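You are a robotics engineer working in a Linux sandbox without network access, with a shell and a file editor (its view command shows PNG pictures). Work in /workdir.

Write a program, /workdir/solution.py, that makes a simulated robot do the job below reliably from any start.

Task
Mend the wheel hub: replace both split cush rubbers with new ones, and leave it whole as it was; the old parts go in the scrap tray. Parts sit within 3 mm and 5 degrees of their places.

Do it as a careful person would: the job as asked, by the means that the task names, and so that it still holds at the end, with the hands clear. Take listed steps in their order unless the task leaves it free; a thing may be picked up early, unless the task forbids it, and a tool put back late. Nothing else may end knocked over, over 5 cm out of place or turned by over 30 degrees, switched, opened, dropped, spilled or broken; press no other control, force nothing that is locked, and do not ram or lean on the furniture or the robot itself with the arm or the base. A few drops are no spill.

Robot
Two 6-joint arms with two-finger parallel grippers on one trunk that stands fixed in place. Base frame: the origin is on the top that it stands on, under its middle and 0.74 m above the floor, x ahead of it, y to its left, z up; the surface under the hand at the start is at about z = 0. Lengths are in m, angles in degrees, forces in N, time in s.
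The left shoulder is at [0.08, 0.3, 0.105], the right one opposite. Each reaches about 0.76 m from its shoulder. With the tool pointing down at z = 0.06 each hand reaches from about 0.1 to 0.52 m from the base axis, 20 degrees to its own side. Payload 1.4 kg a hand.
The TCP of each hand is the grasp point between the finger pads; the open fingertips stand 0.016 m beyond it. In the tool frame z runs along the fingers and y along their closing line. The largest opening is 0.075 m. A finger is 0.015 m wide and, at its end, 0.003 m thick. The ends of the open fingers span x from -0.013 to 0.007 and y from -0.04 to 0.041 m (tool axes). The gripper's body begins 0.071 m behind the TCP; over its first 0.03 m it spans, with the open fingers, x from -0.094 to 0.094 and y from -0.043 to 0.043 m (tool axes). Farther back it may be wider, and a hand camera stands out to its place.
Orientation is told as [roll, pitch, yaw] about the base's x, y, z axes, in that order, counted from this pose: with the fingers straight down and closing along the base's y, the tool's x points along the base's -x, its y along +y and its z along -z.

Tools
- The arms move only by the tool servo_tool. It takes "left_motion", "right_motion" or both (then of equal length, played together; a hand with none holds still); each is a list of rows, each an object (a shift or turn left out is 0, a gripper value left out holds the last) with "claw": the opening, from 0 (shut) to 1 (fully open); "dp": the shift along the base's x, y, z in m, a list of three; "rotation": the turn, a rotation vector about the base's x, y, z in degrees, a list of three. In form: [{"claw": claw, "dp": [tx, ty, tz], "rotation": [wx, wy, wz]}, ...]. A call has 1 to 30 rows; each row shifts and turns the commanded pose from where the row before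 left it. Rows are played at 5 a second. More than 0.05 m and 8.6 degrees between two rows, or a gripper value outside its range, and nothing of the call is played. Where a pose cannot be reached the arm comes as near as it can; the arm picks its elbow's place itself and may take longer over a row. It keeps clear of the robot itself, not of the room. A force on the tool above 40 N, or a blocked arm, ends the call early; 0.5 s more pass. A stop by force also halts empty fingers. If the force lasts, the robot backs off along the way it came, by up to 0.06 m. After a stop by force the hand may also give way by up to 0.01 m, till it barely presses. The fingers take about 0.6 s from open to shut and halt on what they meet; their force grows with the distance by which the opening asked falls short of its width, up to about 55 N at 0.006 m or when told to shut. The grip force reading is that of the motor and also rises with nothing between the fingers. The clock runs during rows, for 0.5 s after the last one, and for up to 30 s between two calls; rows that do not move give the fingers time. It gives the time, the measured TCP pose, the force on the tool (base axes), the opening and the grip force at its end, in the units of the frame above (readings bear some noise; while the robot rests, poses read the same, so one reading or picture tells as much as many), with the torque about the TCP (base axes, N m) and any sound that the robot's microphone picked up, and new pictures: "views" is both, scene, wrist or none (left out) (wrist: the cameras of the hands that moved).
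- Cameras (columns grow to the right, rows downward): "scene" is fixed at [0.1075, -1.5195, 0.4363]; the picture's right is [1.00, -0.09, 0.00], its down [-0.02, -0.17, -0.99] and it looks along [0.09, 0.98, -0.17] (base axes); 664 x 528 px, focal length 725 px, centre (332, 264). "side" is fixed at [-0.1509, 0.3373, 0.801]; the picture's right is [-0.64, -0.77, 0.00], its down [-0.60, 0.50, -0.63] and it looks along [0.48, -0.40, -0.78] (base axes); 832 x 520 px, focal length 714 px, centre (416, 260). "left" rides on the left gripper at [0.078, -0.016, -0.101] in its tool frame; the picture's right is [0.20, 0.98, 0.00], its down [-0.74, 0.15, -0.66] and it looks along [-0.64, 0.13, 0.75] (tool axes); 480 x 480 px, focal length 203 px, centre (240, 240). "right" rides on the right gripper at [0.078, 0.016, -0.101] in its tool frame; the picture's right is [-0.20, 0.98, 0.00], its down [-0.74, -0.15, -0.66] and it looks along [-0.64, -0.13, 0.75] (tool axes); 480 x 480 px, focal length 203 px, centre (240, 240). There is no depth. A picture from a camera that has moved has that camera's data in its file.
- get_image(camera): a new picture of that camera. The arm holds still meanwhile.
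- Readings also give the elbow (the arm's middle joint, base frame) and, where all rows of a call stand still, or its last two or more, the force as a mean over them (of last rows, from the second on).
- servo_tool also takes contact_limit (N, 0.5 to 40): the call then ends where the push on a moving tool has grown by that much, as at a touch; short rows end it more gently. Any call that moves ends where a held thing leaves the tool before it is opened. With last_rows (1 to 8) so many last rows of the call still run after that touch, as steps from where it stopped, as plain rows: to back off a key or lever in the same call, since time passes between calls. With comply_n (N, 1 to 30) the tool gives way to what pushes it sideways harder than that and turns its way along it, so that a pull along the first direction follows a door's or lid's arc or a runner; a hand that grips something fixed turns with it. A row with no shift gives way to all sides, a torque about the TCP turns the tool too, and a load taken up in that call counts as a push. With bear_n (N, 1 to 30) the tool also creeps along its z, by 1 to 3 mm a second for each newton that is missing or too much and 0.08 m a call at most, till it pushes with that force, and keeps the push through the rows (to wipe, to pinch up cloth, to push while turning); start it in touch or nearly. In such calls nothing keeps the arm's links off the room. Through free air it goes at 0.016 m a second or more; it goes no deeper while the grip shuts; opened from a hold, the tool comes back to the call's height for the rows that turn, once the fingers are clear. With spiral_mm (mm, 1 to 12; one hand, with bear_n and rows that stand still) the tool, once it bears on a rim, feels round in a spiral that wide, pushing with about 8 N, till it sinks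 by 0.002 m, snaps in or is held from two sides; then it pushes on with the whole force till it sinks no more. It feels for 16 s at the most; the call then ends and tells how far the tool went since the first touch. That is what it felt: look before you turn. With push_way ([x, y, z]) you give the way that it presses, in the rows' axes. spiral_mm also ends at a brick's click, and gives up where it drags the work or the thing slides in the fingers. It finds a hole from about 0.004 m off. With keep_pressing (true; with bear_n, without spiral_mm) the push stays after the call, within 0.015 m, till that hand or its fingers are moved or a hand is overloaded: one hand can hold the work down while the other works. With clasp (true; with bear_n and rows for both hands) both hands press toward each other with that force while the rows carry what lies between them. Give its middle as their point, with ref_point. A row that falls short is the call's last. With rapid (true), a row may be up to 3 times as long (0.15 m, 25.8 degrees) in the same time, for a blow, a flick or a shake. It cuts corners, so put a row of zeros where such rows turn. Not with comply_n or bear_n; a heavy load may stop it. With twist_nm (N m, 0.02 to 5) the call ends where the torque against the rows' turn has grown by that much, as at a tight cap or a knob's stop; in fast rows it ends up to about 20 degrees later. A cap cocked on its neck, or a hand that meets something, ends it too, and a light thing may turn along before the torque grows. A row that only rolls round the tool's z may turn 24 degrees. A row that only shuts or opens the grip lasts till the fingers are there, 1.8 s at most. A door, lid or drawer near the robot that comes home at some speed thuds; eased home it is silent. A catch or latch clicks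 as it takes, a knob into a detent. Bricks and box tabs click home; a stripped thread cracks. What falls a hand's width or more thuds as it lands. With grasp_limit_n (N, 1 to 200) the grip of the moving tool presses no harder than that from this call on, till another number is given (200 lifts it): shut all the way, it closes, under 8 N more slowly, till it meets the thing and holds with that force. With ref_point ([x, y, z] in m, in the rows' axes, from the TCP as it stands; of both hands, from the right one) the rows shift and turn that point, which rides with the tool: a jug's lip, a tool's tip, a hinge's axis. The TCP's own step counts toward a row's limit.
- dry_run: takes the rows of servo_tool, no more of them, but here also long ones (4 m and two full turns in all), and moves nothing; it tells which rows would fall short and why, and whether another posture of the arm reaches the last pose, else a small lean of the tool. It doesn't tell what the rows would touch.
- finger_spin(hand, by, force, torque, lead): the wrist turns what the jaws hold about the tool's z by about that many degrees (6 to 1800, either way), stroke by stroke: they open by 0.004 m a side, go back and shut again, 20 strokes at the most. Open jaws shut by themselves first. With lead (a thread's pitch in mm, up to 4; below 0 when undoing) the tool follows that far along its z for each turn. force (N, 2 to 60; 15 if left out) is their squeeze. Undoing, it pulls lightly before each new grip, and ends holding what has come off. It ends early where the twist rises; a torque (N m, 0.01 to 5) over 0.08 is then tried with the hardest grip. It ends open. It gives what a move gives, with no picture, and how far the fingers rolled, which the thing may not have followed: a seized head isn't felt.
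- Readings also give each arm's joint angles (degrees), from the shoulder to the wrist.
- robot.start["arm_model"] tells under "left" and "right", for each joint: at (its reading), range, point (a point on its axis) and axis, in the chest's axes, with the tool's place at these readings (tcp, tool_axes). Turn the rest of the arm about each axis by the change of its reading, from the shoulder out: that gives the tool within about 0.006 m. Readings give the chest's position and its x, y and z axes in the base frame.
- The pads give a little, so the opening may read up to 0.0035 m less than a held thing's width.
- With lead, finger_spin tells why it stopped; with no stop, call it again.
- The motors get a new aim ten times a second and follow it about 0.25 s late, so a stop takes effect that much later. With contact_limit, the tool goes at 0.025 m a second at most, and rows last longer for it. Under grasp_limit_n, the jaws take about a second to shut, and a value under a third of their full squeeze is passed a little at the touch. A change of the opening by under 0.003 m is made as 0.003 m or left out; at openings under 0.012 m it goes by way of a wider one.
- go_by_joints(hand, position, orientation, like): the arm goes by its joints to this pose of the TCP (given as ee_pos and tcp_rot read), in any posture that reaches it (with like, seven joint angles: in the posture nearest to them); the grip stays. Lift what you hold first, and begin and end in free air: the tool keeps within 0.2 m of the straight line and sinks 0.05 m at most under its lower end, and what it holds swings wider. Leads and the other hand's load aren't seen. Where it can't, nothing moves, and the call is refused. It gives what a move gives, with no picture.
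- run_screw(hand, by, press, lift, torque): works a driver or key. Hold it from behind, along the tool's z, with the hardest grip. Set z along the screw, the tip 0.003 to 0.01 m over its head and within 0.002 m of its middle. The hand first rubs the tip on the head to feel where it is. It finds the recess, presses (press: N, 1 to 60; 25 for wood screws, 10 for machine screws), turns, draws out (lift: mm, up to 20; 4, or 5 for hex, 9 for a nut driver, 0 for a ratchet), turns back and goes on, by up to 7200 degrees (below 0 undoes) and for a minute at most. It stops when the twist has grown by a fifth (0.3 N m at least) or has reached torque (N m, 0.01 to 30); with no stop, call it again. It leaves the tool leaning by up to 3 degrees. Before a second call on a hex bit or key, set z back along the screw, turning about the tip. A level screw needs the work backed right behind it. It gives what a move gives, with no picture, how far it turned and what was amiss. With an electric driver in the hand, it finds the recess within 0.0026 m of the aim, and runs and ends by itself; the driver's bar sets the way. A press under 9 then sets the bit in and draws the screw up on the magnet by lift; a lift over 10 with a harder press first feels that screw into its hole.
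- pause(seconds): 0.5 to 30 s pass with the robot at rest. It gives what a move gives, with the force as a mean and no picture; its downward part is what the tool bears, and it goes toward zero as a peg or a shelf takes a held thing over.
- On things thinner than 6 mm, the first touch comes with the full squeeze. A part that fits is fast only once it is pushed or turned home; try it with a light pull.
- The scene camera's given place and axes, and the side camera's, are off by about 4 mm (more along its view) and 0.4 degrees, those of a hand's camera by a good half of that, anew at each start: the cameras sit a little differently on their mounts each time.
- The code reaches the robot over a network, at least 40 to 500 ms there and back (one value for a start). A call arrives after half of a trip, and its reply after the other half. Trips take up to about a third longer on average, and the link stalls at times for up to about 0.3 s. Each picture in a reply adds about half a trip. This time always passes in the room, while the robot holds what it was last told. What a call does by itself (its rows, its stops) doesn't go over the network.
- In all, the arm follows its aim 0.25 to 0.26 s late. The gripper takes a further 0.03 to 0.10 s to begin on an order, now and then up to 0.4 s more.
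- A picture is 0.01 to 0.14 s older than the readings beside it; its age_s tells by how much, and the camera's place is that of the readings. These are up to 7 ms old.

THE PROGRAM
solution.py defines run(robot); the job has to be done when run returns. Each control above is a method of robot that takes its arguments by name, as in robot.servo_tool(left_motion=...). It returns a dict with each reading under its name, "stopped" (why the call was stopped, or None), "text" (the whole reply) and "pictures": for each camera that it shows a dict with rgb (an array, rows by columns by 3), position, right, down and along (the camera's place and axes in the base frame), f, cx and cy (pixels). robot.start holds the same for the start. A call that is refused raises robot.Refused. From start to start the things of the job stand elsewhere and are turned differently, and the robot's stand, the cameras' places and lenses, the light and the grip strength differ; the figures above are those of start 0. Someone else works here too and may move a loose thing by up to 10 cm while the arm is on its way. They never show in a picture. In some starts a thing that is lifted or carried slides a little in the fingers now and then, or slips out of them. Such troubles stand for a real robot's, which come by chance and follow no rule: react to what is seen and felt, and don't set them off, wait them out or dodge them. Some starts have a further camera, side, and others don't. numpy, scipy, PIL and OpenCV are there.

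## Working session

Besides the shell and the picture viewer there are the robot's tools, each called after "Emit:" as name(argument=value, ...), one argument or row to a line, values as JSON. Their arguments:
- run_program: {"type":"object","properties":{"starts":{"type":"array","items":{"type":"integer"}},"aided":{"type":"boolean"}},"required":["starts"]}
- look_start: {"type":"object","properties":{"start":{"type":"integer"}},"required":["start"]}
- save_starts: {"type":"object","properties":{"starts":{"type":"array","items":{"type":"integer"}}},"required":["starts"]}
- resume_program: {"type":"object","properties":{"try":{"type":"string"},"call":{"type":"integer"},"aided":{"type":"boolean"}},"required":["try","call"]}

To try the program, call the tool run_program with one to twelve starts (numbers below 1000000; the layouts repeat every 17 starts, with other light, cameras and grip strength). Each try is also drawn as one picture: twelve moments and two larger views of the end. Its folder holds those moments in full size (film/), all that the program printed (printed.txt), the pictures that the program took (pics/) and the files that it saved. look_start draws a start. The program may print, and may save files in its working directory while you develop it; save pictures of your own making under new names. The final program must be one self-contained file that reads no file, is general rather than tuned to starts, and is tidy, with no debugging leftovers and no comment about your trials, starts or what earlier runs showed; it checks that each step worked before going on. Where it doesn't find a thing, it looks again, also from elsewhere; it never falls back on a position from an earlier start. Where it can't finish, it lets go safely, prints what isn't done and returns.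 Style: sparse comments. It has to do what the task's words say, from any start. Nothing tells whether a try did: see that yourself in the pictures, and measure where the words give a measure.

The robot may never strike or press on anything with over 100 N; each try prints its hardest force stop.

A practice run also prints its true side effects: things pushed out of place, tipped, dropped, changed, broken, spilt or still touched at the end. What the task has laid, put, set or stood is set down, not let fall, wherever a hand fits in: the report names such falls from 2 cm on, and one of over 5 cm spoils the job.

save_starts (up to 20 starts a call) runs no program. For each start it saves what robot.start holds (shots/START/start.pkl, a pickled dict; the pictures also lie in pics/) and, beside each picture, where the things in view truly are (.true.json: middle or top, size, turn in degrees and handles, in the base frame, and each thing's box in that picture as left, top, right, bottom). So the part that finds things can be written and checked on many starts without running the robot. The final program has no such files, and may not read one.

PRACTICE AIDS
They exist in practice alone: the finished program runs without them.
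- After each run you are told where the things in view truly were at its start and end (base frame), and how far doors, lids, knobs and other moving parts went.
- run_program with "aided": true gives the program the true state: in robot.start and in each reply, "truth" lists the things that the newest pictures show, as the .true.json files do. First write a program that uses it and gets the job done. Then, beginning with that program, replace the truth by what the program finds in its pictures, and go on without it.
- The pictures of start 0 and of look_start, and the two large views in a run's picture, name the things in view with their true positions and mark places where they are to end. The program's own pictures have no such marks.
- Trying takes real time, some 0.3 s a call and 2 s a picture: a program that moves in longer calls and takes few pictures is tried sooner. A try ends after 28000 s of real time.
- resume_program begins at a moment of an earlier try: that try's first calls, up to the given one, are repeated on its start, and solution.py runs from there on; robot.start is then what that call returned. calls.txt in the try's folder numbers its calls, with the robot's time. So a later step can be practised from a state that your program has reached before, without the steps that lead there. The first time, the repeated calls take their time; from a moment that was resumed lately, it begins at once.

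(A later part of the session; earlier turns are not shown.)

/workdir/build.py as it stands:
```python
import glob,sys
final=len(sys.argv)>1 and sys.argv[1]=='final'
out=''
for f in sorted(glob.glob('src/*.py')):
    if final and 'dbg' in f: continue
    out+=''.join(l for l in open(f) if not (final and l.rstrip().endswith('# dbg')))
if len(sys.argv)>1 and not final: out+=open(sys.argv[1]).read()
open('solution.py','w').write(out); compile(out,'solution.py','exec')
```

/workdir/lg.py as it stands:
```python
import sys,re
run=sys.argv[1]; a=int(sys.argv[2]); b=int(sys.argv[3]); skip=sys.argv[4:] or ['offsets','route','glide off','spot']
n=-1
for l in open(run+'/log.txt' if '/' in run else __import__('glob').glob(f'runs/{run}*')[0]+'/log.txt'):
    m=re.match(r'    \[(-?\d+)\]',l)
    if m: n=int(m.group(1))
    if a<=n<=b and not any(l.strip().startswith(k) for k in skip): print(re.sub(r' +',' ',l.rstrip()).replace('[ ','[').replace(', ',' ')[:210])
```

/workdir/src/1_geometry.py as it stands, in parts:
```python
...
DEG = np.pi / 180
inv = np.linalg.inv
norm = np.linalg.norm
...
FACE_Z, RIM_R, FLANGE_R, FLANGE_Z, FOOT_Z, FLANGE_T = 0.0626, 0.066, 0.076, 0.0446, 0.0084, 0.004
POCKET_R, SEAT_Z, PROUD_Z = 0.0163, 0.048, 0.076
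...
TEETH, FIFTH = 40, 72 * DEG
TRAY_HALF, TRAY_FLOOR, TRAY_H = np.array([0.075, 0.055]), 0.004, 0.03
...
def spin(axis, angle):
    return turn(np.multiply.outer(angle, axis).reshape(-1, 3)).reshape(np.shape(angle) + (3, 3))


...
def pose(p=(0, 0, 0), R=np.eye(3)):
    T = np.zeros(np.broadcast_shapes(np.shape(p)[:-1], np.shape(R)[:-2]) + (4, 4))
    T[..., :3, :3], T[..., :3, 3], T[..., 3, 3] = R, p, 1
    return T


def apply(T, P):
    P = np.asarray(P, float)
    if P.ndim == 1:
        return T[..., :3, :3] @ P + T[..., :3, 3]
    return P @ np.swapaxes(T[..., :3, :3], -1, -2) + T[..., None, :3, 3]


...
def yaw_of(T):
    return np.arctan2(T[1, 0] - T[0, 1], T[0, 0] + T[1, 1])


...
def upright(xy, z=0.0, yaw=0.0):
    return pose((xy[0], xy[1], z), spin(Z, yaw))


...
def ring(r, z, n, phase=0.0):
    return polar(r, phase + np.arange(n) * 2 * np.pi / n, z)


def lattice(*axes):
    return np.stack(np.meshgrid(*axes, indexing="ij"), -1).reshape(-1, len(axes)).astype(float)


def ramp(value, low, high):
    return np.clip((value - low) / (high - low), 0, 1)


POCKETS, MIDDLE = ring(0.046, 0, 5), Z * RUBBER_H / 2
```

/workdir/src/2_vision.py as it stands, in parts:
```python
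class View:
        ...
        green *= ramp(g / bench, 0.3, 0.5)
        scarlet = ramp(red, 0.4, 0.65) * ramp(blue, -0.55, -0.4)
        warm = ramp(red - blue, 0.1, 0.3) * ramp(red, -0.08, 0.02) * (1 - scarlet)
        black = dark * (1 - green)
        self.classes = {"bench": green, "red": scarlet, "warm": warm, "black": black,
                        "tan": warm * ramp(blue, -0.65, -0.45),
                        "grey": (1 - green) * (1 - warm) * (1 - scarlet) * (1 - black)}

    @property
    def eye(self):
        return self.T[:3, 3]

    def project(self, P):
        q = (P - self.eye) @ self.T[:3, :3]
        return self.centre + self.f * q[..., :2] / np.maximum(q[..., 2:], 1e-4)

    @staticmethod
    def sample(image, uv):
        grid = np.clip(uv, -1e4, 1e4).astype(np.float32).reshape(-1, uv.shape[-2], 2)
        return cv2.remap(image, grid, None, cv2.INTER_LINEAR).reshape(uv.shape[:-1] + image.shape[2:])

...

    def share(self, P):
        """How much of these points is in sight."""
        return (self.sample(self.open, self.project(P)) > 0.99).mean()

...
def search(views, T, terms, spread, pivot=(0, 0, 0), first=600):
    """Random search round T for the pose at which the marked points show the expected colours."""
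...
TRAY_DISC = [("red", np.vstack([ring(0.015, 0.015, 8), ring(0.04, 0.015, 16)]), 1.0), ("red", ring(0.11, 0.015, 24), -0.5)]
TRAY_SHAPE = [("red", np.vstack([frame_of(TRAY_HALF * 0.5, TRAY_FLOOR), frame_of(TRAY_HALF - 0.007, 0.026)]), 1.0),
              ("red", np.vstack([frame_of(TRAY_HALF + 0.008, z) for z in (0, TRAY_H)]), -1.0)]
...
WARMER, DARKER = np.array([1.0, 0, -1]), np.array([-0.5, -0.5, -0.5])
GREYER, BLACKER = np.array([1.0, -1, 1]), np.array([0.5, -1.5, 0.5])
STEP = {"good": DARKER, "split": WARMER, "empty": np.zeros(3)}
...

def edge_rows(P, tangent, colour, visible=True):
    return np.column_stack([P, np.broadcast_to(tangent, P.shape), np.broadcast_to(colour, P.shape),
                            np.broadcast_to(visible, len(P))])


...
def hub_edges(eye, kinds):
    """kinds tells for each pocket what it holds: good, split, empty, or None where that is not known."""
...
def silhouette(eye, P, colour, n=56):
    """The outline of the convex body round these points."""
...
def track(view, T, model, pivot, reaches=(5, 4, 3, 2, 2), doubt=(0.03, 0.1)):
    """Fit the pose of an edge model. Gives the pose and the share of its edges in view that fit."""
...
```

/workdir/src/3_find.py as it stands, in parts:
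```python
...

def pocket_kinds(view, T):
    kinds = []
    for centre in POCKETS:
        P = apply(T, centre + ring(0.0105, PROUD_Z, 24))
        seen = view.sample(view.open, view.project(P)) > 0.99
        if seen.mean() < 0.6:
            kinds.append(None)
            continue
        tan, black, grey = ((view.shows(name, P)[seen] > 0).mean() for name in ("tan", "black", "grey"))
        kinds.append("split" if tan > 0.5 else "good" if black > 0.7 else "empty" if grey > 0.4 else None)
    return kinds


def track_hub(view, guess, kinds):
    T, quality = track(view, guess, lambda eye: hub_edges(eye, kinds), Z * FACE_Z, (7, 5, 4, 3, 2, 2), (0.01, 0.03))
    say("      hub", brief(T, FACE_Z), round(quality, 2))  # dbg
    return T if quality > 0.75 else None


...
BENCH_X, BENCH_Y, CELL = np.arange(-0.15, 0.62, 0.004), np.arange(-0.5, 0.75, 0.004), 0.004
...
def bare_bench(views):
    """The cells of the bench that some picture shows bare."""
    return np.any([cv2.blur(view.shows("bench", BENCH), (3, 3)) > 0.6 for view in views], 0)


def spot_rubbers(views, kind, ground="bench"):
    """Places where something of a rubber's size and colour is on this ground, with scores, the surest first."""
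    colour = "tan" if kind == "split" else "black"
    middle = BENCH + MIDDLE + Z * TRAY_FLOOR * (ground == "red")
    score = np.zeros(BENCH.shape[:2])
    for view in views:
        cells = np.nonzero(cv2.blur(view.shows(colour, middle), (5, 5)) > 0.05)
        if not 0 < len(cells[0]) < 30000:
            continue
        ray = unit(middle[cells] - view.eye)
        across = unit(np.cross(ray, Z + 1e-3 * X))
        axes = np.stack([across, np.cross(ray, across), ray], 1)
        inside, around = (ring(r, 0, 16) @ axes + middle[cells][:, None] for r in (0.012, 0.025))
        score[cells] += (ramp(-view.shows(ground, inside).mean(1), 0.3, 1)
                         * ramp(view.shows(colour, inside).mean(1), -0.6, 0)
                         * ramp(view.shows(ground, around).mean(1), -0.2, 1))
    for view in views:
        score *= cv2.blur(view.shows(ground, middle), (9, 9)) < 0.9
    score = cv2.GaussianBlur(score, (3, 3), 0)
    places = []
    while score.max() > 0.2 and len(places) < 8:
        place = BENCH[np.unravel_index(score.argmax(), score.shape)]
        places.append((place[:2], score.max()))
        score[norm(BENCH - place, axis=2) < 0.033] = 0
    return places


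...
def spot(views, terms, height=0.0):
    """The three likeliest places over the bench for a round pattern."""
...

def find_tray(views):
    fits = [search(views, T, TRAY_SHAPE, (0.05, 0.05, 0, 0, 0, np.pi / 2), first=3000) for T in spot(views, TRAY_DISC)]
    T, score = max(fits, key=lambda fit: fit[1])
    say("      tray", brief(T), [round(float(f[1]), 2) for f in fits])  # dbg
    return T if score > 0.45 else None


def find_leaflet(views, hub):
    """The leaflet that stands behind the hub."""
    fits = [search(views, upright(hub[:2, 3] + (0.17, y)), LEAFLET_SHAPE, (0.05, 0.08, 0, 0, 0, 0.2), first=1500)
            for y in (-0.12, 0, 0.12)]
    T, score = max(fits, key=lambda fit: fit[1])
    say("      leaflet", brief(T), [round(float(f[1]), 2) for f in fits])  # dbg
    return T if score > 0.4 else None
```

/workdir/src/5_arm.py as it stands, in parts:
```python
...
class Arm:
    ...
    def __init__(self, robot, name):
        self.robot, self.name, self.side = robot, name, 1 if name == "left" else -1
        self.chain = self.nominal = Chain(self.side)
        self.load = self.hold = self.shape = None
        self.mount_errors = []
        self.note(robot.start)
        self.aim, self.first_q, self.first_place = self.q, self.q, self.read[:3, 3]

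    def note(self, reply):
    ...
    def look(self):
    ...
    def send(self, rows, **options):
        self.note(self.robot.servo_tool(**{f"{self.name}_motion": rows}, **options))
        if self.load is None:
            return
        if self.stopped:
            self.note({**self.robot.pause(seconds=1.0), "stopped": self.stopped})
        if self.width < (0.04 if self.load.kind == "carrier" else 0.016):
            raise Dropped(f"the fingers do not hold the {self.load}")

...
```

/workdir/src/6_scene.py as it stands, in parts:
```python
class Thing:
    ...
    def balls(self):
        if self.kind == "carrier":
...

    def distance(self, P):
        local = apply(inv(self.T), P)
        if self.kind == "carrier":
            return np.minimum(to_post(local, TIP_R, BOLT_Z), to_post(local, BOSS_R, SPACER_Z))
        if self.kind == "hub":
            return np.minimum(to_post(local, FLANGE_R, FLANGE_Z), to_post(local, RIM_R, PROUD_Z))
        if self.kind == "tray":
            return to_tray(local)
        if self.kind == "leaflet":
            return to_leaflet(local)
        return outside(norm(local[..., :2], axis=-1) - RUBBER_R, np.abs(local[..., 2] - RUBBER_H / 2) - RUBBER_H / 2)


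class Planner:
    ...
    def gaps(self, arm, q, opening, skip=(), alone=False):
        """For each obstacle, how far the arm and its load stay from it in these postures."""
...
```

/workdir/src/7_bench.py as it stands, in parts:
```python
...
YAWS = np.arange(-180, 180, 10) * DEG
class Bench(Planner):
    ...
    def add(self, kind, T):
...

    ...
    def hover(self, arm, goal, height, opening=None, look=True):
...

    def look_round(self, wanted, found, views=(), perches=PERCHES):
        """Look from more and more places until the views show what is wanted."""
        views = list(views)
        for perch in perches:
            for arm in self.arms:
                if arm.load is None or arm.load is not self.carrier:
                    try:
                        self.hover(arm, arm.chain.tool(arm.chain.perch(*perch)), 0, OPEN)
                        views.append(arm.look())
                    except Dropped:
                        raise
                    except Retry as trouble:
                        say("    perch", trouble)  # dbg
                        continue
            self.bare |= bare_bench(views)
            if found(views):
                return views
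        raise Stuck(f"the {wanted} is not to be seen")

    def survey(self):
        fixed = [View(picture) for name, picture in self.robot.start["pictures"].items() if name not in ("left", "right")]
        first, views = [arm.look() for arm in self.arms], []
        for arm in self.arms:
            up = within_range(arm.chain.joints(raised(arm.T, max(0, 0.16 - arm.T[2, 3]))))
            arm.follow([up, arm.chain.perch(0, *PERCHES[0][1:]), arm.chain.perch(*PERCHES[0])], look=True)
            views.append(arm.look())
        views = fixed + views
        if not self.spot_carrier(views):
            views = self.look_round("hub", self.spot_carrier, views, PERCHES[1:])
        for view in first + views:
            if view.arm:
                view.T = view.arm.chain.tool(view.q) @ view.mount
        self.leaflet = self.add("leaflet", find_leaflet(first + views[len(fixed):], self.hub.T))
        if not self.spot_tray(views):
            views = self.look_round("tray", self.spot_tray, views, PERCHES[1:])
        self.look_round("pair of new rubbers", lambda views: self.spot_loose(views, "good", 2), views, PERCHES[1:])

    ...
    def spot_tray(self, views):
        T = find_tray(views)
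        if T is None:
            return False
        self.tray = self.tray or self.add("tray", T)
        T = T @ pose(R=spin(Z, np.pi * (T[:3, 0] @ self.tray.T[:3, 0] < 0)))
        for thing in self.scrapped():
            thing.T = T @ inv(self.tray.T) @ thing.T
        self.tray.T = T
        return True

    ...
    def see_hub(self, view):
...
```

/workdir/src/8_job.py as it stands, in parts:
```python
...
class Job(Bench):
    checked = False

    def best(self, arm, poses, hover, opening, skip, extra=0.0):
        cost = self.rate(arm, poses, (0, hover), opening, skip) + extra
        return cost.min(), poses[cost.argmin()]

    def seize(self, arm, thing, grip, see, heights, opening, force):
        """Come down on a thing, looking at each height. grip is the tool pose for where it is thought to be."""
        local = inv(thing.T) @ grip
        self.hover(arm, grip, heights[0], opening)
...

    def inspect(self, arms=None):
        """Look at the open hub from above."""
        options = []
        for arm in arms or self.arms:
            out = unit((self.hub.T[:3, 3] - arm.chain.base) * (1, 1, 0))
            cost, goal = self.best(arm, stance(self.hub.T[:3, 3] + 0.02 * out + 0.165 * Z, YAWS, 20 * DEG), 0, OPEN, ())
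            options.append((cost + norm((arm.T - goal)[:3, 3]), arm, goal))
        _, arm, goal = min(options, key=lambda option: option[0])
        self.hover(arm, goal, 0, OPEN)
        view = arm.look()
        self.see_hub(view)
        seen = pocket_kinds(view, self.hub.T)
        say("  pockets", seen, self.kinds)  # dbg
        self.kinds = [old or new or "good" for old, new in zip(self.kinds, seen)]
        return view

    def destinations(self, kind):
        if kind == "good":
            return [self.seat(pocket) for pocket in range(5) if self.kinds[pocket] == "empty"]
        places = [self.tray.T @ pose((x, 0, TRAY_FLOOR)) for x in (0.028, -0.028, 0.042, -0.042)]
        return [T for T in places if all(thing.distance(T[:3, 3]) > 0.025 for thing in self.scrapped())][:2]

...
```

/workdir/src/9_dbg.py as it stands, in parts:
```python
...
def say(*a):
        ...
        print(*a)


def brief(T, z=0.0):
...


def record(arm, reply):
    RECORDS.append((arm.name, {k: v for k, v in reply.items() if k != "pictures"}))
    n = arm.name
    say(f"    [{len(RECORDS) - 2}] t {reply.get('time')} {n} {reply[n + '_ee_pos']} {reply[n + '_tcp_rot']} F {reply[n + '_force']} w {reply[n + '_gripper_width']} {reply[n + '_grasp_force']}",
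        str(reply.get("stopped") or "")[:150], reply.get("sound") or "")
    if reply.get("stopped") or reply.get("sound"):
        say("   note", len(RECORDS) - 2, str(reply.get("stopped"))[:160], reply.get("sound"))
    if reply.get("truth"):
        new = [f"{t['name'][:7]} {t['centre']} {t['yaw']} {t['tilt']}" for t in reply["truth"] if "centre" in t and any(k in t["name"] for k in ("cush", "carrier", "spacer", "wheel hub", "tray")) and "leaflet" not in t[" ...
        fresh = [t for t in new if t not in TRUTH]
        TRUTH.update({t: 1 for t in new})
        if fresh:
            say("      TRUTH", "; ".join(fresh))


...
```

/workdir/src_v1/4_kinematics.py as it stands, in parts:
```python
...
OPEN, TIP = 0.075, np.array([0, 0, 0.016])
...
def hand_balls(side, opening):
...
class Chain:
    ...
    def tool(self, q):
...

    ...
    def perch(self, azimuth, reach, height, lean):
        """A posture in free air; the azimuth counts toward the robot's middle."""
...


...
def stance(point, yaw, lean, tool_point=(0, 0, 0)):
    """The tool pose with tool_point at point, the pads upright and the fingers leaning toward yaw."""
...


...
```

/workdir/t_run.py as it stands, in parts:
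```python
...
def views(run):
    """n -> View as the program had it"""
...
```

View /workdir/v/m.png

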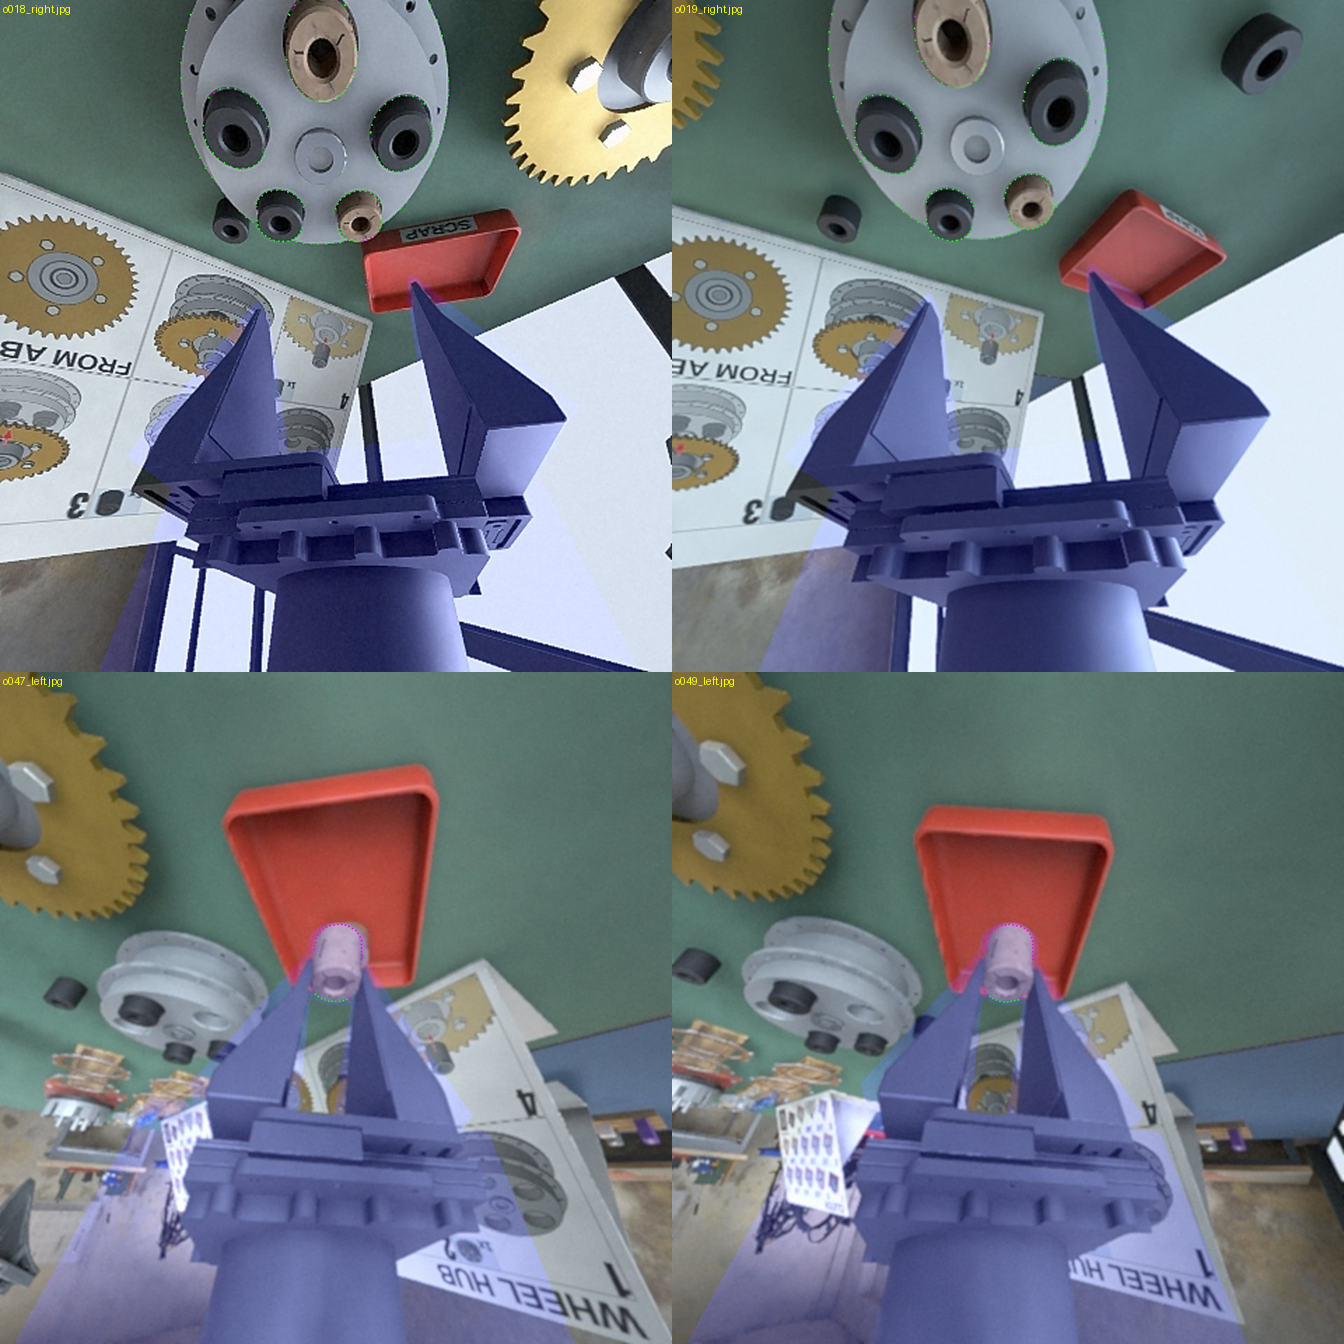

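```bash
cd /workdir && cat > t_kinds.py <<'EOF'
import sys,glob,pickle,numpy as np, solution as S, t_run
from multiprocessing import Pool
S.say=lambda *a:None
def hubviews(run):
    out=[]
    for n,v in t_run.views(run).items():
        tr=v.truth or []
        hub=[t for t in tr if t['name']=='wheel hub']; car=[t for t in tr if t['name']=='sprocket carrier']
        if not hub or (car and np.hypot(*(np.array(car[0]['centre'])-hub[0]['centre'])[:2])<0.15): continue
        T=S.upright(hub[0]['centre'],0,(hub[0]['yaw']+90)*S.DEG)
        if v.share(S.apply(T,S.ring(.06,.06,24)))<0.5 or S.norm(v.eye-T[:3,3])>0.35: continue
        kinds=[];ok=True
        for c in S.POCKETS:
            p=S.apply(T,c+S.Z*.062); k='empty'
            for t in tr:
                if 'cush' in t['name'] and S.norm((t['centre']-p)[:2])<.02 and t['centre'][2]<.15:
                    k=('split' if 'split' in t['name'] else 'good') if abs(t['centre'][2]-.062)<.003 else None
            kinds.append(k)
        T,_=S.search([v],T,S.HUB_DISC,(.008,.008,0,0,0,0),S.Z*S.FACE_Z)
        T,q=S.track(v,T,lambda e:S.hub_edges(e,kinds),S.Z*S.FACE_Z,(9,7,5,4,3,2,2),(0.01,0.03))
        if q>.8: out.append((run,n,v,T,kinds))
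    return out
def feats(run):
    rows=[]
    for run,n,v,T,kinds in hubviews(run):
        def px(P):
            uv=v.project(S.apply(T,P)); ok=v.sample(v.open,uv)>.99
            return v.sample(v.image,uv)[ok]+4,ok.mean()
        face,_=px(np.vstack([S.ring(r,S.FACE_Z,5,S.FIFTH/2) for r in (.025,.035,.046,.057)]+[S.ring(.02,S.FACE_Z,12)]))
        face=np.percentile(face,65,axis=0)
        for c,k in zip(S.POCKETS,kinds):
            if k is None: continue
            top,sh=px(c+np.vstack([S.ring(r,S.PROUD_Z,24) for r in (.009,.012)]))
            al,_=px(c+np.vstack([S.ring(r,z,24) for r in (.002,.005,.009,.013) for z in (S.PROUD_Z,.07)]))
            if sh<.3: continue
            t=np.median(top,0)/face
            rows.append((run,n,k,sh,np.log(t[0]/t[2]),t[1],np.percentile(al[:,1],15)/face[1],np.percentile(al[:,1],50)/face[1]))
    return rows
if __name__=='__main__':
    runs=[r for p in sys.argv[1:] for r in glob.glob(f'runs/{p}*')]
    rows=sum(Pool(8).map(feats,runs),[])
    for k in ('good','split','empty'):
        A=np.array([r[3:] for r in rows if r[2]==k]); print(k,len(A)); print(np.percentile(A,[0,2,50,98,100],axis=0).round(2))
EOF
nproc; time python3 t_kinds.py 012 013
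```

```text
2
good 384
[[ 0.31 -0.22  0.1   0.03  0.06]
 [ 0.33 -0.11  0.17  0.03  0.11]
 [ 1.   -0.01  0.38  0.05  0.28]
 [ 1.    0.06  0.62  0.34  0.44]
 [ 1.    0.39  0.78  0.63  0.85]]
split 75
[[0.38 0.3  0.61 0.05 0.27]
 [0.47 0.32 0.71 0.06 0.29]
 [1.   0.41 0.93 0.36 0.78]
 [1.   0.45 1.13 0.76 0.99]
 [1.   0.46 1.18 0.8  1.02]]
empty 49
[[ 0.31 -0.08  0.43  0.29  0.47]
 [ 0.33 -0.07  0.47  0.34  0.51]
 [ 1.   -0.    1.01  0.79  1.02]
 [ 1.    0.08  1.15  1.02  1.19]
 [ 1.    0.11  1.16  1.05  1.2 ]]
real	0m8.778s
user	0m13.532s
sys	0m3.088s
```

```bash
cd /workdir && python3 lg.py 013_start3 60 88 offsets route "glide off" hub "hold " seat\ \[ share | cut -c1-200
```

```text
 [60] t 137.3 left [0.1813 0.1325 0.0574] [-1.3 -2.4 -47.6] F [-0.2 1.2 0.5] w 0.0416 0.0
 rubber [189. 138.5 14.3] rot [0.1 -0.1 0. ] [1.0]
 [61] t 139.3 left [0.1821 0.1292 0.0346] [-1.1 -2.8 -47.7] F [0.6 -0.5 1.3] w 0.0416 0.1
 [62] t 140.4 left [0.1814 0.1307 0.0345] [-1.1 -2.7 -47.6] F [0.5 -1.0 -0.4] w 0.0416 0.0
 [63] t 142.3 left [0.1814 0.1312 0.0343] [-1.2 -2.6 -47.5] F [0.1 -0.1 0.5] w 0.0273 12.2
 [64] t 144.5 left [0.1819 0.1307 0.0925] [-1.2 -2.6 -47.5] F [-0.3 -1.2 -1.2] w 0.0273 11.6
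 TRUTH cush ru [0.189 0.14 0.072] 140.0 0
 held 0.91 [0.7 -0.1 -0.2] rot [0. -0. -0.]
 insert 1 0.2 0
 [65] t 148.7 left [0.3117 0.0329 0.1372] [2.3 -2.4 -117.6] F [0.6 -2.1 0.9] w 0.0273 12.2
 TRUTH cush ru [0.316 0.038 0.116] 69.0 0
 held 0.97 [0.5 0.3 -0.8] rot [-0. -0. 0.]
 in pocket frame [-1.9 -3. 53.8] rot [-0.4 0. -70. ]
 [66] t 150.4 left [0.3147 0.0361 0.1072] [2.4 -2.1 -117.6] F [0.9 -1.3 0.8] w 0.0273 12.4
 TRUTH cush ru [0.319 0.041 0.086] 69.0 0
 held 0.62 [-0. 0.1 0.3] rot [0. -0. -0.]
 in pocket frame [0.9 0.5 23.9] rot [-0.2 -0.2 -69.8]
 [67] t 151.7 left [0.3134 0.0362 0.1005] [1.9 -1.8 -117.9] F [-0.3 0.8 -0.9] w 0.0273 12.3
 TRUTH cush ru [0.319 0.043 0.08] 69.0 1
 [68] t 152.8 left [0.3137 0.0357 0.1006] [2.2 -1.7 -117.6] F [-0.9 1.8 -1.1] w 0.0273 12.5
 TRUTH cush ru [0.319 0.042 0.08] 70.0 1
 [69] t 154.2 left [0.3141 0.0351 0.0952] [2.5 -1.6 -117.6] F [1.0 -2.4 3.3] w 0.0273 12.1
 TRUTH cush ru [0.32 0.041 0.075] 70.0 2
 [70] t 155.9 left [0.3139 0.0333 0.0922] [2.6 -2.2 -117.6] F [-0.1 -3.4 6.9] w 0.0273 11.3
 TRUTH cush ru [0.319 0.039 0.072] 72.0 10
 entry [0. 0.] 11.0 11.2 [-0.1 -3.4 6.9]
 [71] t 157.4 left [0.3147 0.0349 0.1074] [2.3 -2.2 -117.4] F [0.1 0.4 -1.5] w 0.0273 11.8
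 TRUTH cush ru [0.32 0.041 0.087] 72.0 10
 held 0.54 [-0.6 0.7 -0. ] rot [0. -0. -0.]
 in pocket frame [1.6 0. 24. ] rot [-0.2 -0.1 -69.6]
 [72] t 158.7 left [0.3137 0.0376 0.1016] [2.1 -2.1 -117.4] F [0.7 -2.0 0.2] w 0.0273 11.6
 TRUTH cush ru [0.319 0.044 0.081] 72.0 10
 [73] t 159.9 left [0.314 0.037 0.1022] [2.3 -1.9 -117.4] F [-0.6 0.7 -1.3] w 0.0273 11.7
 TRUTH cush ru [0.319 0.044 0.082] 73.0 11
 [74] t 161.0 left [0.3149 0.0364 0.1012] [2.4 -1.9 -117.4] F [-1.0 2.3 -0.5] w 0.0273 11.1
 TRUTH cush ru [0.32 0.043 0.081] 73.0 11
 [75] t 162.3 left [0.3141 0.037 0.0944] [2.5 -1.9 -117.5] F [1.7 -3.1 4.0] w 0.0273 11.4
 TRUTH cush ru [0.32 0.044 0.075] 73.0 11
 [76] t 163.9 left [0.3136 0.0356 0.0918] [2.7 -2.0 -117.6] F [-1.2 -1.9 8.5] w 0.0273 11.0
 TRUTH cush ru [0.319 0.043 0.073] 75.0 19
 entry [0.0022 0. ] 8.2 8.3 [-1.2 -1.9 8.5]
 [77] t 165.4 left [0.3144 0.0362 0.1067] [2.6 -2.0 -117.5] F [1.0 -1.9 0.8] w 0.0273 11.6
 TRUTH cush ru [0.32 0.043 0.087] 75.0 19
 held 0.36 [-0.2 0.6 -0. ] rot [0. -0. -0.]
 in pocket frame [2. 1.4 23.4] rot [0.1 -0.4 -69.7]
 [78] t 166.7 left [0.3116 0.0338 0.1014] [1.9 -1.7 -117.6] F [-1.7 3.9 -1.9] w 0.0273 11.9
 TRUTH cush ru [0.319 0.043 0.082] 75.0 19
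 [79] t 167.8 left [0.312 0.0326 0.1012] [2.1 -2.1 -117.6] F [-0.3 1.5 -0.6] w 0.0273 11.1
 TRUTH cush ru [0.319 0.041 0.082] 75.0 19
 [80] t 169.2 left [0.3115 0.0323 0.0938] [2.2 -2.1 -117.2] F [-0.7 0.0 -0.6] w 0.0273 11.7
 TRUTH cush ru [0.318 0.041 0.075] 75.0 19
 [81] t 170.7 left [0.3111 0.0321 0.0907] [2.3 -1.9 -117.2] F [1.4 -2.5 4.8] w 0.0273 11.3
 TRUTH cush ru [0.318 0.041 0.072] 75.0 20
 entry [-0.0022 0. ] 12.2 9.6 [1.4 -2.5 4.8]
 [82] t 172.1 left [0.3116 0.0325 0.0902] [2.6 -2.1 -117.1] F [-2.2 0.7 2.6] w 0.0254 29.2
 TRUTH cush ru [0.318 0.04 0.071] 76.0 20
 [83] t 174.8 left [0.311 0.0299 0.0847] [2.8 -2.4 -117.3] F [-2.0 -0.5 7.3] w 0.0254 28.7
 TRUTH cush ru [0.317 0.038 0.068] 78.0 29
 pushed 0.008 7.1 [-2. -0.5 7.3]
 [84] t 177.7 left [0.3111 0.0301 0.0847] [3.0 -2.6 -117.2] F [-4.1 1.5 4.3] w 0.0254 28.3
 pushed 0.011 7.2 [-4.1 1.5 4.3]
 [85] t 181.0 left [0.3112 0.03 0.0847] [2.9 -2.5 -117.2] F [-3.8 1.7 2.5] w 0.0251 30.9
 TRUTH cush ru [0.267 0.024 0.062] -91.0 0; cush ru [0.318 0.038 0.067] 78.0 29
 pushed 0.014 6.6 [-3.8 1.7 2.5]
 [86] t 182.5 left [0.3108 0.0309 0.0839] [2.8 -2.3 -117.2] F [-1.1 0.6 1.0] w 0.0421 0.1
 TRUTH cush ru [0.317 0.038 0.069] 75.0 25
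 [87] t 184.0 left [0.3096 0.0317 0.1119] [2.4 -2.2 -117.3] F [-2.0 3.6 -2.4] w 0.0421 0.0
 TRUTH cush ru [0.317 0.038 0.069] 75.0 24
 seat error 11.1
 grasp good rubber right 0.77 lean 0 [81. 30. 86. 65. 90. 72.]
 [88] t 191.1 left [0.2375 0.4156 0.215] [-2.2 -27.7 37.3] F [0.7 1.8 1.6] w 0.0421 0.1
```

```bash
cd /workdir && cat > ed.py <<'EOF'
def sub(f,a,b,n=1):
    f=[x for x in __import__('glob').glob(f'src/{f}*')][0]
    s=open(f).read(); assert a in s,(f,a); open(f,'w').write(s.replace(a,b,n))
def between(f,a,b,new):
    f=[x for x in __import__('glob').glob(f'src/{f}*')][0]
    s=open(f).read(); i=s.index(a); j=s.index(b,i+1) if b else len(s); open(f,'w').write(s[:i]+new+s[j:])
EOF
python3 - <<'EOF'
from ed import *
between('3','def pocket_kinds','def track_hub','''def pocket_kinds(view, T):
    """What each pocket holds, told by its colour against that of the hub's face."""
    face = view.colours(apply(T, np.vstack([ring(r, FACE_Z, 5, FIFTH / 2) for r in (0.02, 0.03, 0.04, 0.05, 0.058)])))
    kinds = [None] * 5
    for pocket, centre in enumerate(POCKETS):
        top = view.colours(apply(T, centre + np.vstack([ring(r, PROUD_Z, 24) for r in (0.009, 0.012)])))
        if len(top) < 20 or len(face) < 8:
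            continue
        whole = view.colours(apply(T, centre + np.vstack([ring(r, z, 12) for r in (0.002, 0.005, 0.009, 0.013)
                                                          for z in (PROUD_Z, 0.07)])))
        grey = np.percentile(face, 65, axis=0)
        tint, shade = np.median(top, 0) / grey, np.median(whole[:, 1]) / grey[1]
        kinds[pocket] = "split" if tint[0] > 1.2 * tint[2] else "good" if shade < 0.52 else "empty" if shade > 0.68 else None
    return kinds


''')
sub('2','''    def share(self, P):''','''    def colours(self, P):
        uv = self.project(P)
        return self.sample(self.image, uv)[self.sample(self.open, uv) > 0.99] + 4

    def share(self, P):''')
sub('2','''GREYER, BLACKER = np.array([1.0, -1, 1]), np.array([0.5, -1.5, 0.5])''','''GREYER, BLACKER, REDDER = np.array([1.0, -1, 1]), np.array([0.5, -1.5, 0.5]), np.array([0.6, -0.4, -0.2])''')
sub('2','''

def edge_rows''','''TRAY = np.vstack([ring(0.008, z, 16) + (*corner * (TRAY_HALF - 0.008), 0)
                  for corner in lattice([-1, 1], [-1, 1]) for z in (0, TRAY_H)])


def edge_rows''')
between('3','def find_tray','def find_leaflet','''def find_tray(views, guess=None):
    def fit(view, T):
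        return track(view, T, lambda eye: silhouette(eye, TRAY, REDDER, 120), 0 * Z, (12, 9, 6, 4, 3, 2, 2),
                     (0.03, 0.03, 0.002, 0.005, 0.005, 0.3))

    def starts():
        if guess is not None:
            yield guess
        for place in spot(views, TRAY_DISC):
            T, _ = search(views, place, TRAY_SHAPE, (0.05, 0.05, 0, 0, 0, np.pi / 2), first=3000)
            yield T
            yield T @ pose(R=spin(Z, np.pi / 2))

    for start in starts():
        fits = [(*fit(view, start), view.share(apply(start, TRAY))) for view in views if view.arm]
        T, quality, _ = max(fits, key=lambda fit: fit[1] * min(fit[2], 0.6))
        say("      tray", brief(T), [(round(float(f[1]), 2), round(float(f[2]), 2)) for f in fits])  # dbg
        if quality > 0.7:
            return upright(T[:2, 3], 0, yaw_of(T))
    return None


''')
sub('3','''def spot_rubbers''','''def bench_end(bare):
    """How far to the left the bench goes."""
    return BENCH_Y[bare.sum(0) > 8].max()


def spot_rubbers''')
sub('7','''T = find_tray(views)''','''T = find_tray(views, self.tray.T if self.tray else None)''')
sub('6','''        if self.kind == "leaflet":''','''        if self.kind == "wall":
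            return -local[..., 1]
        if self.kind == "leaflet":''')
sub('5','''    @property
    def home(self):
        return self.chain.perch(-35, 0.2, 0.21, 25)

''','')
sub('5','''self.aim, self.first_q, self.first_place = self.q, self.q, self.read[:3, 3]''','''self.aim = self.home = self.first_q = self.q
        self.first_place = self.read[:3, 3]''')
sub('7','''        views = fixed + views
        if not''','''        views = fixed + views
        wall = self.add("wall", pose(Y * (max(bench_end(bare_bench(views + first[:1])), 0.37) + 0.03)))
        for arm in self.arms:
            homes = np.array([arm.chain.perch(azimuth, 0.2, 0.21, 25) for azimuth in range(-35, 20, 5)])
            centres, radii = arm.chain.balls(homes, hand_balls(arm.side, OPEN))
            arm.home = homes[np.argmax((wall.distance(centres) - radii).min(1) > 0.035)]
        say("  wall", wall.T[1, 3], self.arms[0].home / DEG)  # dbg
        if not''')
sub('7','''                if arm.load is None or arm.load is not self.carrier:
                    try:
                        self.hover(arm, arm.chain.tool(arm.chain.perch(*perch)), 0, OPEN)''','''                q = arm.chain.perch(*perch)
                if self.gaps(arm, q, OPEN, alone=True).min() > 0.02:
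                    try:
                        self.hover(arm, arm.chain.tool(q), 0, OPEN)''')
between('8','    def inspect','    def destinations','''    def inspect(self, arms=None):
        """Look at the open hub from above, from another side than the last time."""
        options = []
        for arm in arms or self.arms:
            goals = stance(apply(self.hub.T, Z * FACE_Z), YAWS, 20 * DEG, (0.033, 0, 0.09))
            stale = 3 * ramp(goals[:, :3, 0] @ self.last_look, 0.5, 1)
            cost, goal = self.best(arm, goals, 0, OPEN, (), stale)
            options.append((cost + norm((arm.T - goal)[:3, 3]), arm, goal))
        _, arm, goal = min(options, key=lambda option: option[0])
        self.last_look = goal[:3, 0]
        self.hover(arm, goal, 0, OPEN)
        view = arm.look()
        seen = pocket_kinds(view, self.see_hub(view))
        say("  pockets", seen, self.kinds)  # dbg
        self.kinds = [new or old for old, new in zip(self.kinds, seen)]
        return view

''')
sub('8','    checked = False\n','    checked, last_look = False, np.zeros(3)\n')
sub('5','''        if self.stopped:
            self.note({**self.robot.pause(seconds=1.0), "stopped": self.stopped})''','''        if self.stopped and "contact_limit" not in options:
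            self.note({**self.robot.pause(seconds=1.0), "stopped": self.stopped})''')
sub('9','''    if reply.get("stopped") or reply.get("sound"):''','''    if reply.get("stopped") and "as much as was asked" not in reply["stopped"] or reply.get("sound"):''')
EOF
python3 build.py && cat > t_tray.py <<'EOF'
import sys,glob,numpy as np, solution as S, t_run
S.say=lambda *a:None
for run in [r for p in sys.argv[1:] for r in glob.glob(f'runs/{p}*')]:
    for n,v in t_run.views(run).items():
        tr=[t for t in v.truth or [] if t['name']=='scrap tray' and 'centre' in t]
        if not tr: continue
        T=S.upright(tr[0]['centre'],0,tr[0]['yaw']*S.DEG)
        if S.norm((v.tool-T)[:2,3])>.06 and n>4: continue
        v.arm=1
        F,q=S.track(v, T, lambda eye: S.silhouette(eye, S.TRAY, S.REDDER, 120), 0 * S.Z, (12, 9, 6, 4, 3, 2, 2),(0.03, 0.03, 0.002, 0.005, 0.005, 0.3))
        G=S.find_tray([v])
        print(run[5:],n,round(v.share(S.apply(T,S.TRAY)),2),round(q,2),S.brief(S.inv(T)@F),None if G is None else S.brief(S.inv(T)@G),tr[0]['size'] if n==1 else '')
EOF
python3 t_tray.py 013_start2 013_start3 012_start1
```

```text
013_start2 0 0.0 0.0 [-0.  0.  0.] rot [ 0.  0. -0.] None 
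013_start2 1 1.0 1.0 [ 8.8  2.2 -4.5] rot [-0.   0.2 -0.6] [8.9 2.2 0. ] rot [ 0.   0.  -0.6] [0.15, 0.11, 0.03]
013_start2 2 1.0 0.44 [ 1.4  1.9 -1.5] rot [-0.1  0.1 -0.5] None 
013_start2 4 0.75 0.97 [ 9.9  0.1 -6.4] rot [-0.  -0.1 -0.6] [9.7 0.1 0. ] rot [ 0.   0.  -0.5] 
013_start2 30 0.95 0.87 [ 3.1 -0.2 -1.4] rot [-0.   0.1 -0.5] [ 3.1 -0.1  0. ] rot [ 0.   0.  -0.5] 
013_start2 36 0.58 0.99 [ 3.   0.8 -1.4] rot [ 0.1  0.  -0.3] [2.8 0.9 0. ] rot [  0.    0.  179.7] 
013_start2 47 0.79 0.9 [ 5.   0.  -1.8] rot [ 0.   0.2 -0.5] [5. 0. 0.] rot [ 0.   0.  -0.5] 
013_start2 48 0.84 0.87 [ 3.9 -0.9 -3.1] rot [ 0.3 -0.2 -0.3] [ 3.8 -0.9  0. ] rot [ 0.   0.  -0.3] 
013_start2 49 0.74 0.91 [ 4.8  1.1 -1.5] rot [ 0.1  0.1 -0.3] [4.8 1.1 0. ] rot [  0.    0.  179.8] 
013_start2 50 1.0 0.64 [ 1.3  0.8 -2.4] rot [-0.   0.1 -0.4] None 
013_start2 51 1.0 0.86 [ 3.5  0.5 -1.9] rot [ 0.4  0.6 -0.3] [3.5 0.5 0. ] rot [ 0.   0.  -0.3] 
013_start2 57 1.0 0.92 [ 3.5  0.9 -1.6] rot [ 0.3  0.7 -0.2] [3.5 1.  0. ] rot [ 0.   0.  -0.2] 
013_start3 0 0.0 0.0 [0. 0. 0.] rot [0. 0. 0.] None 
013_start3 1 1.0 0.89 [ 1.3  2.5 -1.8] rot [-0.6  0.1  0.4] [1.3 2.5 0. ] rot [0.  0.  0.4] [0.15, 0.11, 0.03]
013_start3 2 0.9 0.61 [-1.3  0.5 -2. ] rot [-0.1 -0.   0.3] None 
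013_start3 4 0.75 0.87 [ 0.6  1.7 -2.1] rot [-0.5 -0.3  0.8] [0.6 1.7 0. ] rot [0.  0.  0.8] 
013_start3 30 0.7 0.87 [ 1.4  1.8 -0.4] rot [-0.1 -0.   0.2] [1.4 1.8 0. ] rot [  -0.    -0.  -179.8] 
013_start3 36 0.74 0.97 [ 0.9  1.7 -0.3] rot [-0.   0.1  0.2] [0.9 1.7 0. ] rot [0.  0.  0.2] 
013_start3 48 0.55 0.95 [0.1 0.9 0.3] rot [-0.   0.3  0.6] [0.1 0.9 0. ] rot [  -0.    -0.  -179.4] 
013_start3 49 0.75 0.73 [-0.9  0.4 -0.2] rot [-0.2  0.1  0.5] [-0.9  0.3  0. ] rot [0.  0.  0.5] 
013_start3 50 0.94 0.78 [-0.4  0.2 -0.2] rot [-0.2  0.1  0.5] [-0.4  0.2  0. ] rot [0.  0.  0.5] 
013_start3 51 0.8 0.91 [ 0.7 -0.8  0.3] rot [-0.1  0.2  0.6] None 
013_start3 52 0.79 0.81 [ 1.  -0.4 -0.3] rot [-0.3  0.3  0.3] [ 1.  -0.4  0. ] rot [  -0.    -0.  -179.7] 
013_start3 58 0.66 0.77 [ 0.9 -0.3  0. ] rot [-0.3  0.2  0.4] [ 0.9 -0.3  0. ] rot [  -0.    -0.  -179.6] 
012_start1 0 0.0 0.0 [-0.  0.  0.] rot [ 0.  0. -0.] None 
012_start1 1 0.5 0.98 [-3.  -4.3 -2.1] rot [ 0.  -0.   0.7] None [0.15, 0.11, 0.03]
012_start1 2 1.0 0.82 [-4.7 -3.3 -1.6] rot [ 0.6 -0.2 -0. ] [-4.6 -3.5  0. ] rot [  0.    0.  179.9] 
012_start1 4 1.0 0.91 [-3.2 -3.4 -1.2] rot [0.1 0.  0.3] [-3.1 -3.4  0. ] rot [  -0.    -0.  -179.7] 
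012_start1 30 0.75 0.97 [ 3.4 -3.5 -3.5] rot [-0.2 -0.4  0.6] [ 3.4 -3.4  0. ] rot [  -0.    -0.  -179.4] 
012_start1 35 0.87 0.98 [ 3.6 -2.5 -3.8] rot [-0.3 -0.5  0.5] [ 3.6 -2.5  0. ] rot [0.  0.  0.5] 
012_start1 61 0.74 0.91 [ 2.5 -2.6 -2.7] rot [-0.1 -0.4  1. ] [ 2.5 -2.6  0. ] rot [  -0.   -0. -179.] 
012_start1 66 0.75 0.96 [ 2.4 -2.2 -2.1] rot [-0.1 -0.7  1. ] None 
```

```bash
cd /workdir && python3 - <<'EOF'
from ed import *
between('3','def find_tray','def find_leaflet','''def find_tray(views, guess=None):
    def fit(view, T):
        T, quality = track(view, T, lambda eye: silhouette(eye, TRAY, REDDER, 120), 0 * Z, (16, 12, 9, 6, 4, 3, 2, 2),
                           (0.03, 0.03, 0.002, 0.005, 0.005, 0.3))
        return upright(T[:2, 3], 0, yaw_of(T)), quality * min(1, view.share(apply(T, TRAY)) / 0.5)

    fits = [] if guess is None else [fit(view, guess) for view in views if view.arm]
    for place in spot(views, TRAY_DISC):
        if not any(quality > 0.75 for _, quality in fits):
            T, _ = search(views, place, TRAY_SHAPE, (0.05, 0.05, 0, 0, 0, np.pi / 2), first=3000)
            fits += [fit(view, start @ pose(R=spin(Z, yaw))) for view in views if view.arm
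                     for start in (T, place) for yaw in np.arange(4) * np.pi / 4]
    T, quality = max(fits, key=lambda fit: fit[1], default=(None, 0))
    say("      tray", T is None or brief(T), round(quality, 2))  # dbg
    return T if quality > 0.55 else None


''')
EOF
python3 build.py; time python3 t_tray.py 013_start2 013_start3 012_start1 | awk '{print $1,$2,$3,$4, substr($0,index($0,"] [")+1)}' | cut -c1-90 | grep -c None;  python3 t_tray.py 013_start2 013_start3 012_start1 | grep None
```

```text
4
013_start2 0 0.0 0.0 [-0.  0.  0.] rot [ 0.  0. -0.] None 
013_start2 2 1.0 0.44 [ 1.4  1.9 -1.5] rot [-0.1  0.1 -0.5] None 
013_start3 0 0.0 0.0 [0. 0. 0.] rot [0. 0. 0.] None 
012_start1 0 0.0 0.0 [-0.  0.  0.] rot [ 0.  0. -0.] None 
real	0m8.922s
user	0m8.641s
sys	0m0.559s
```

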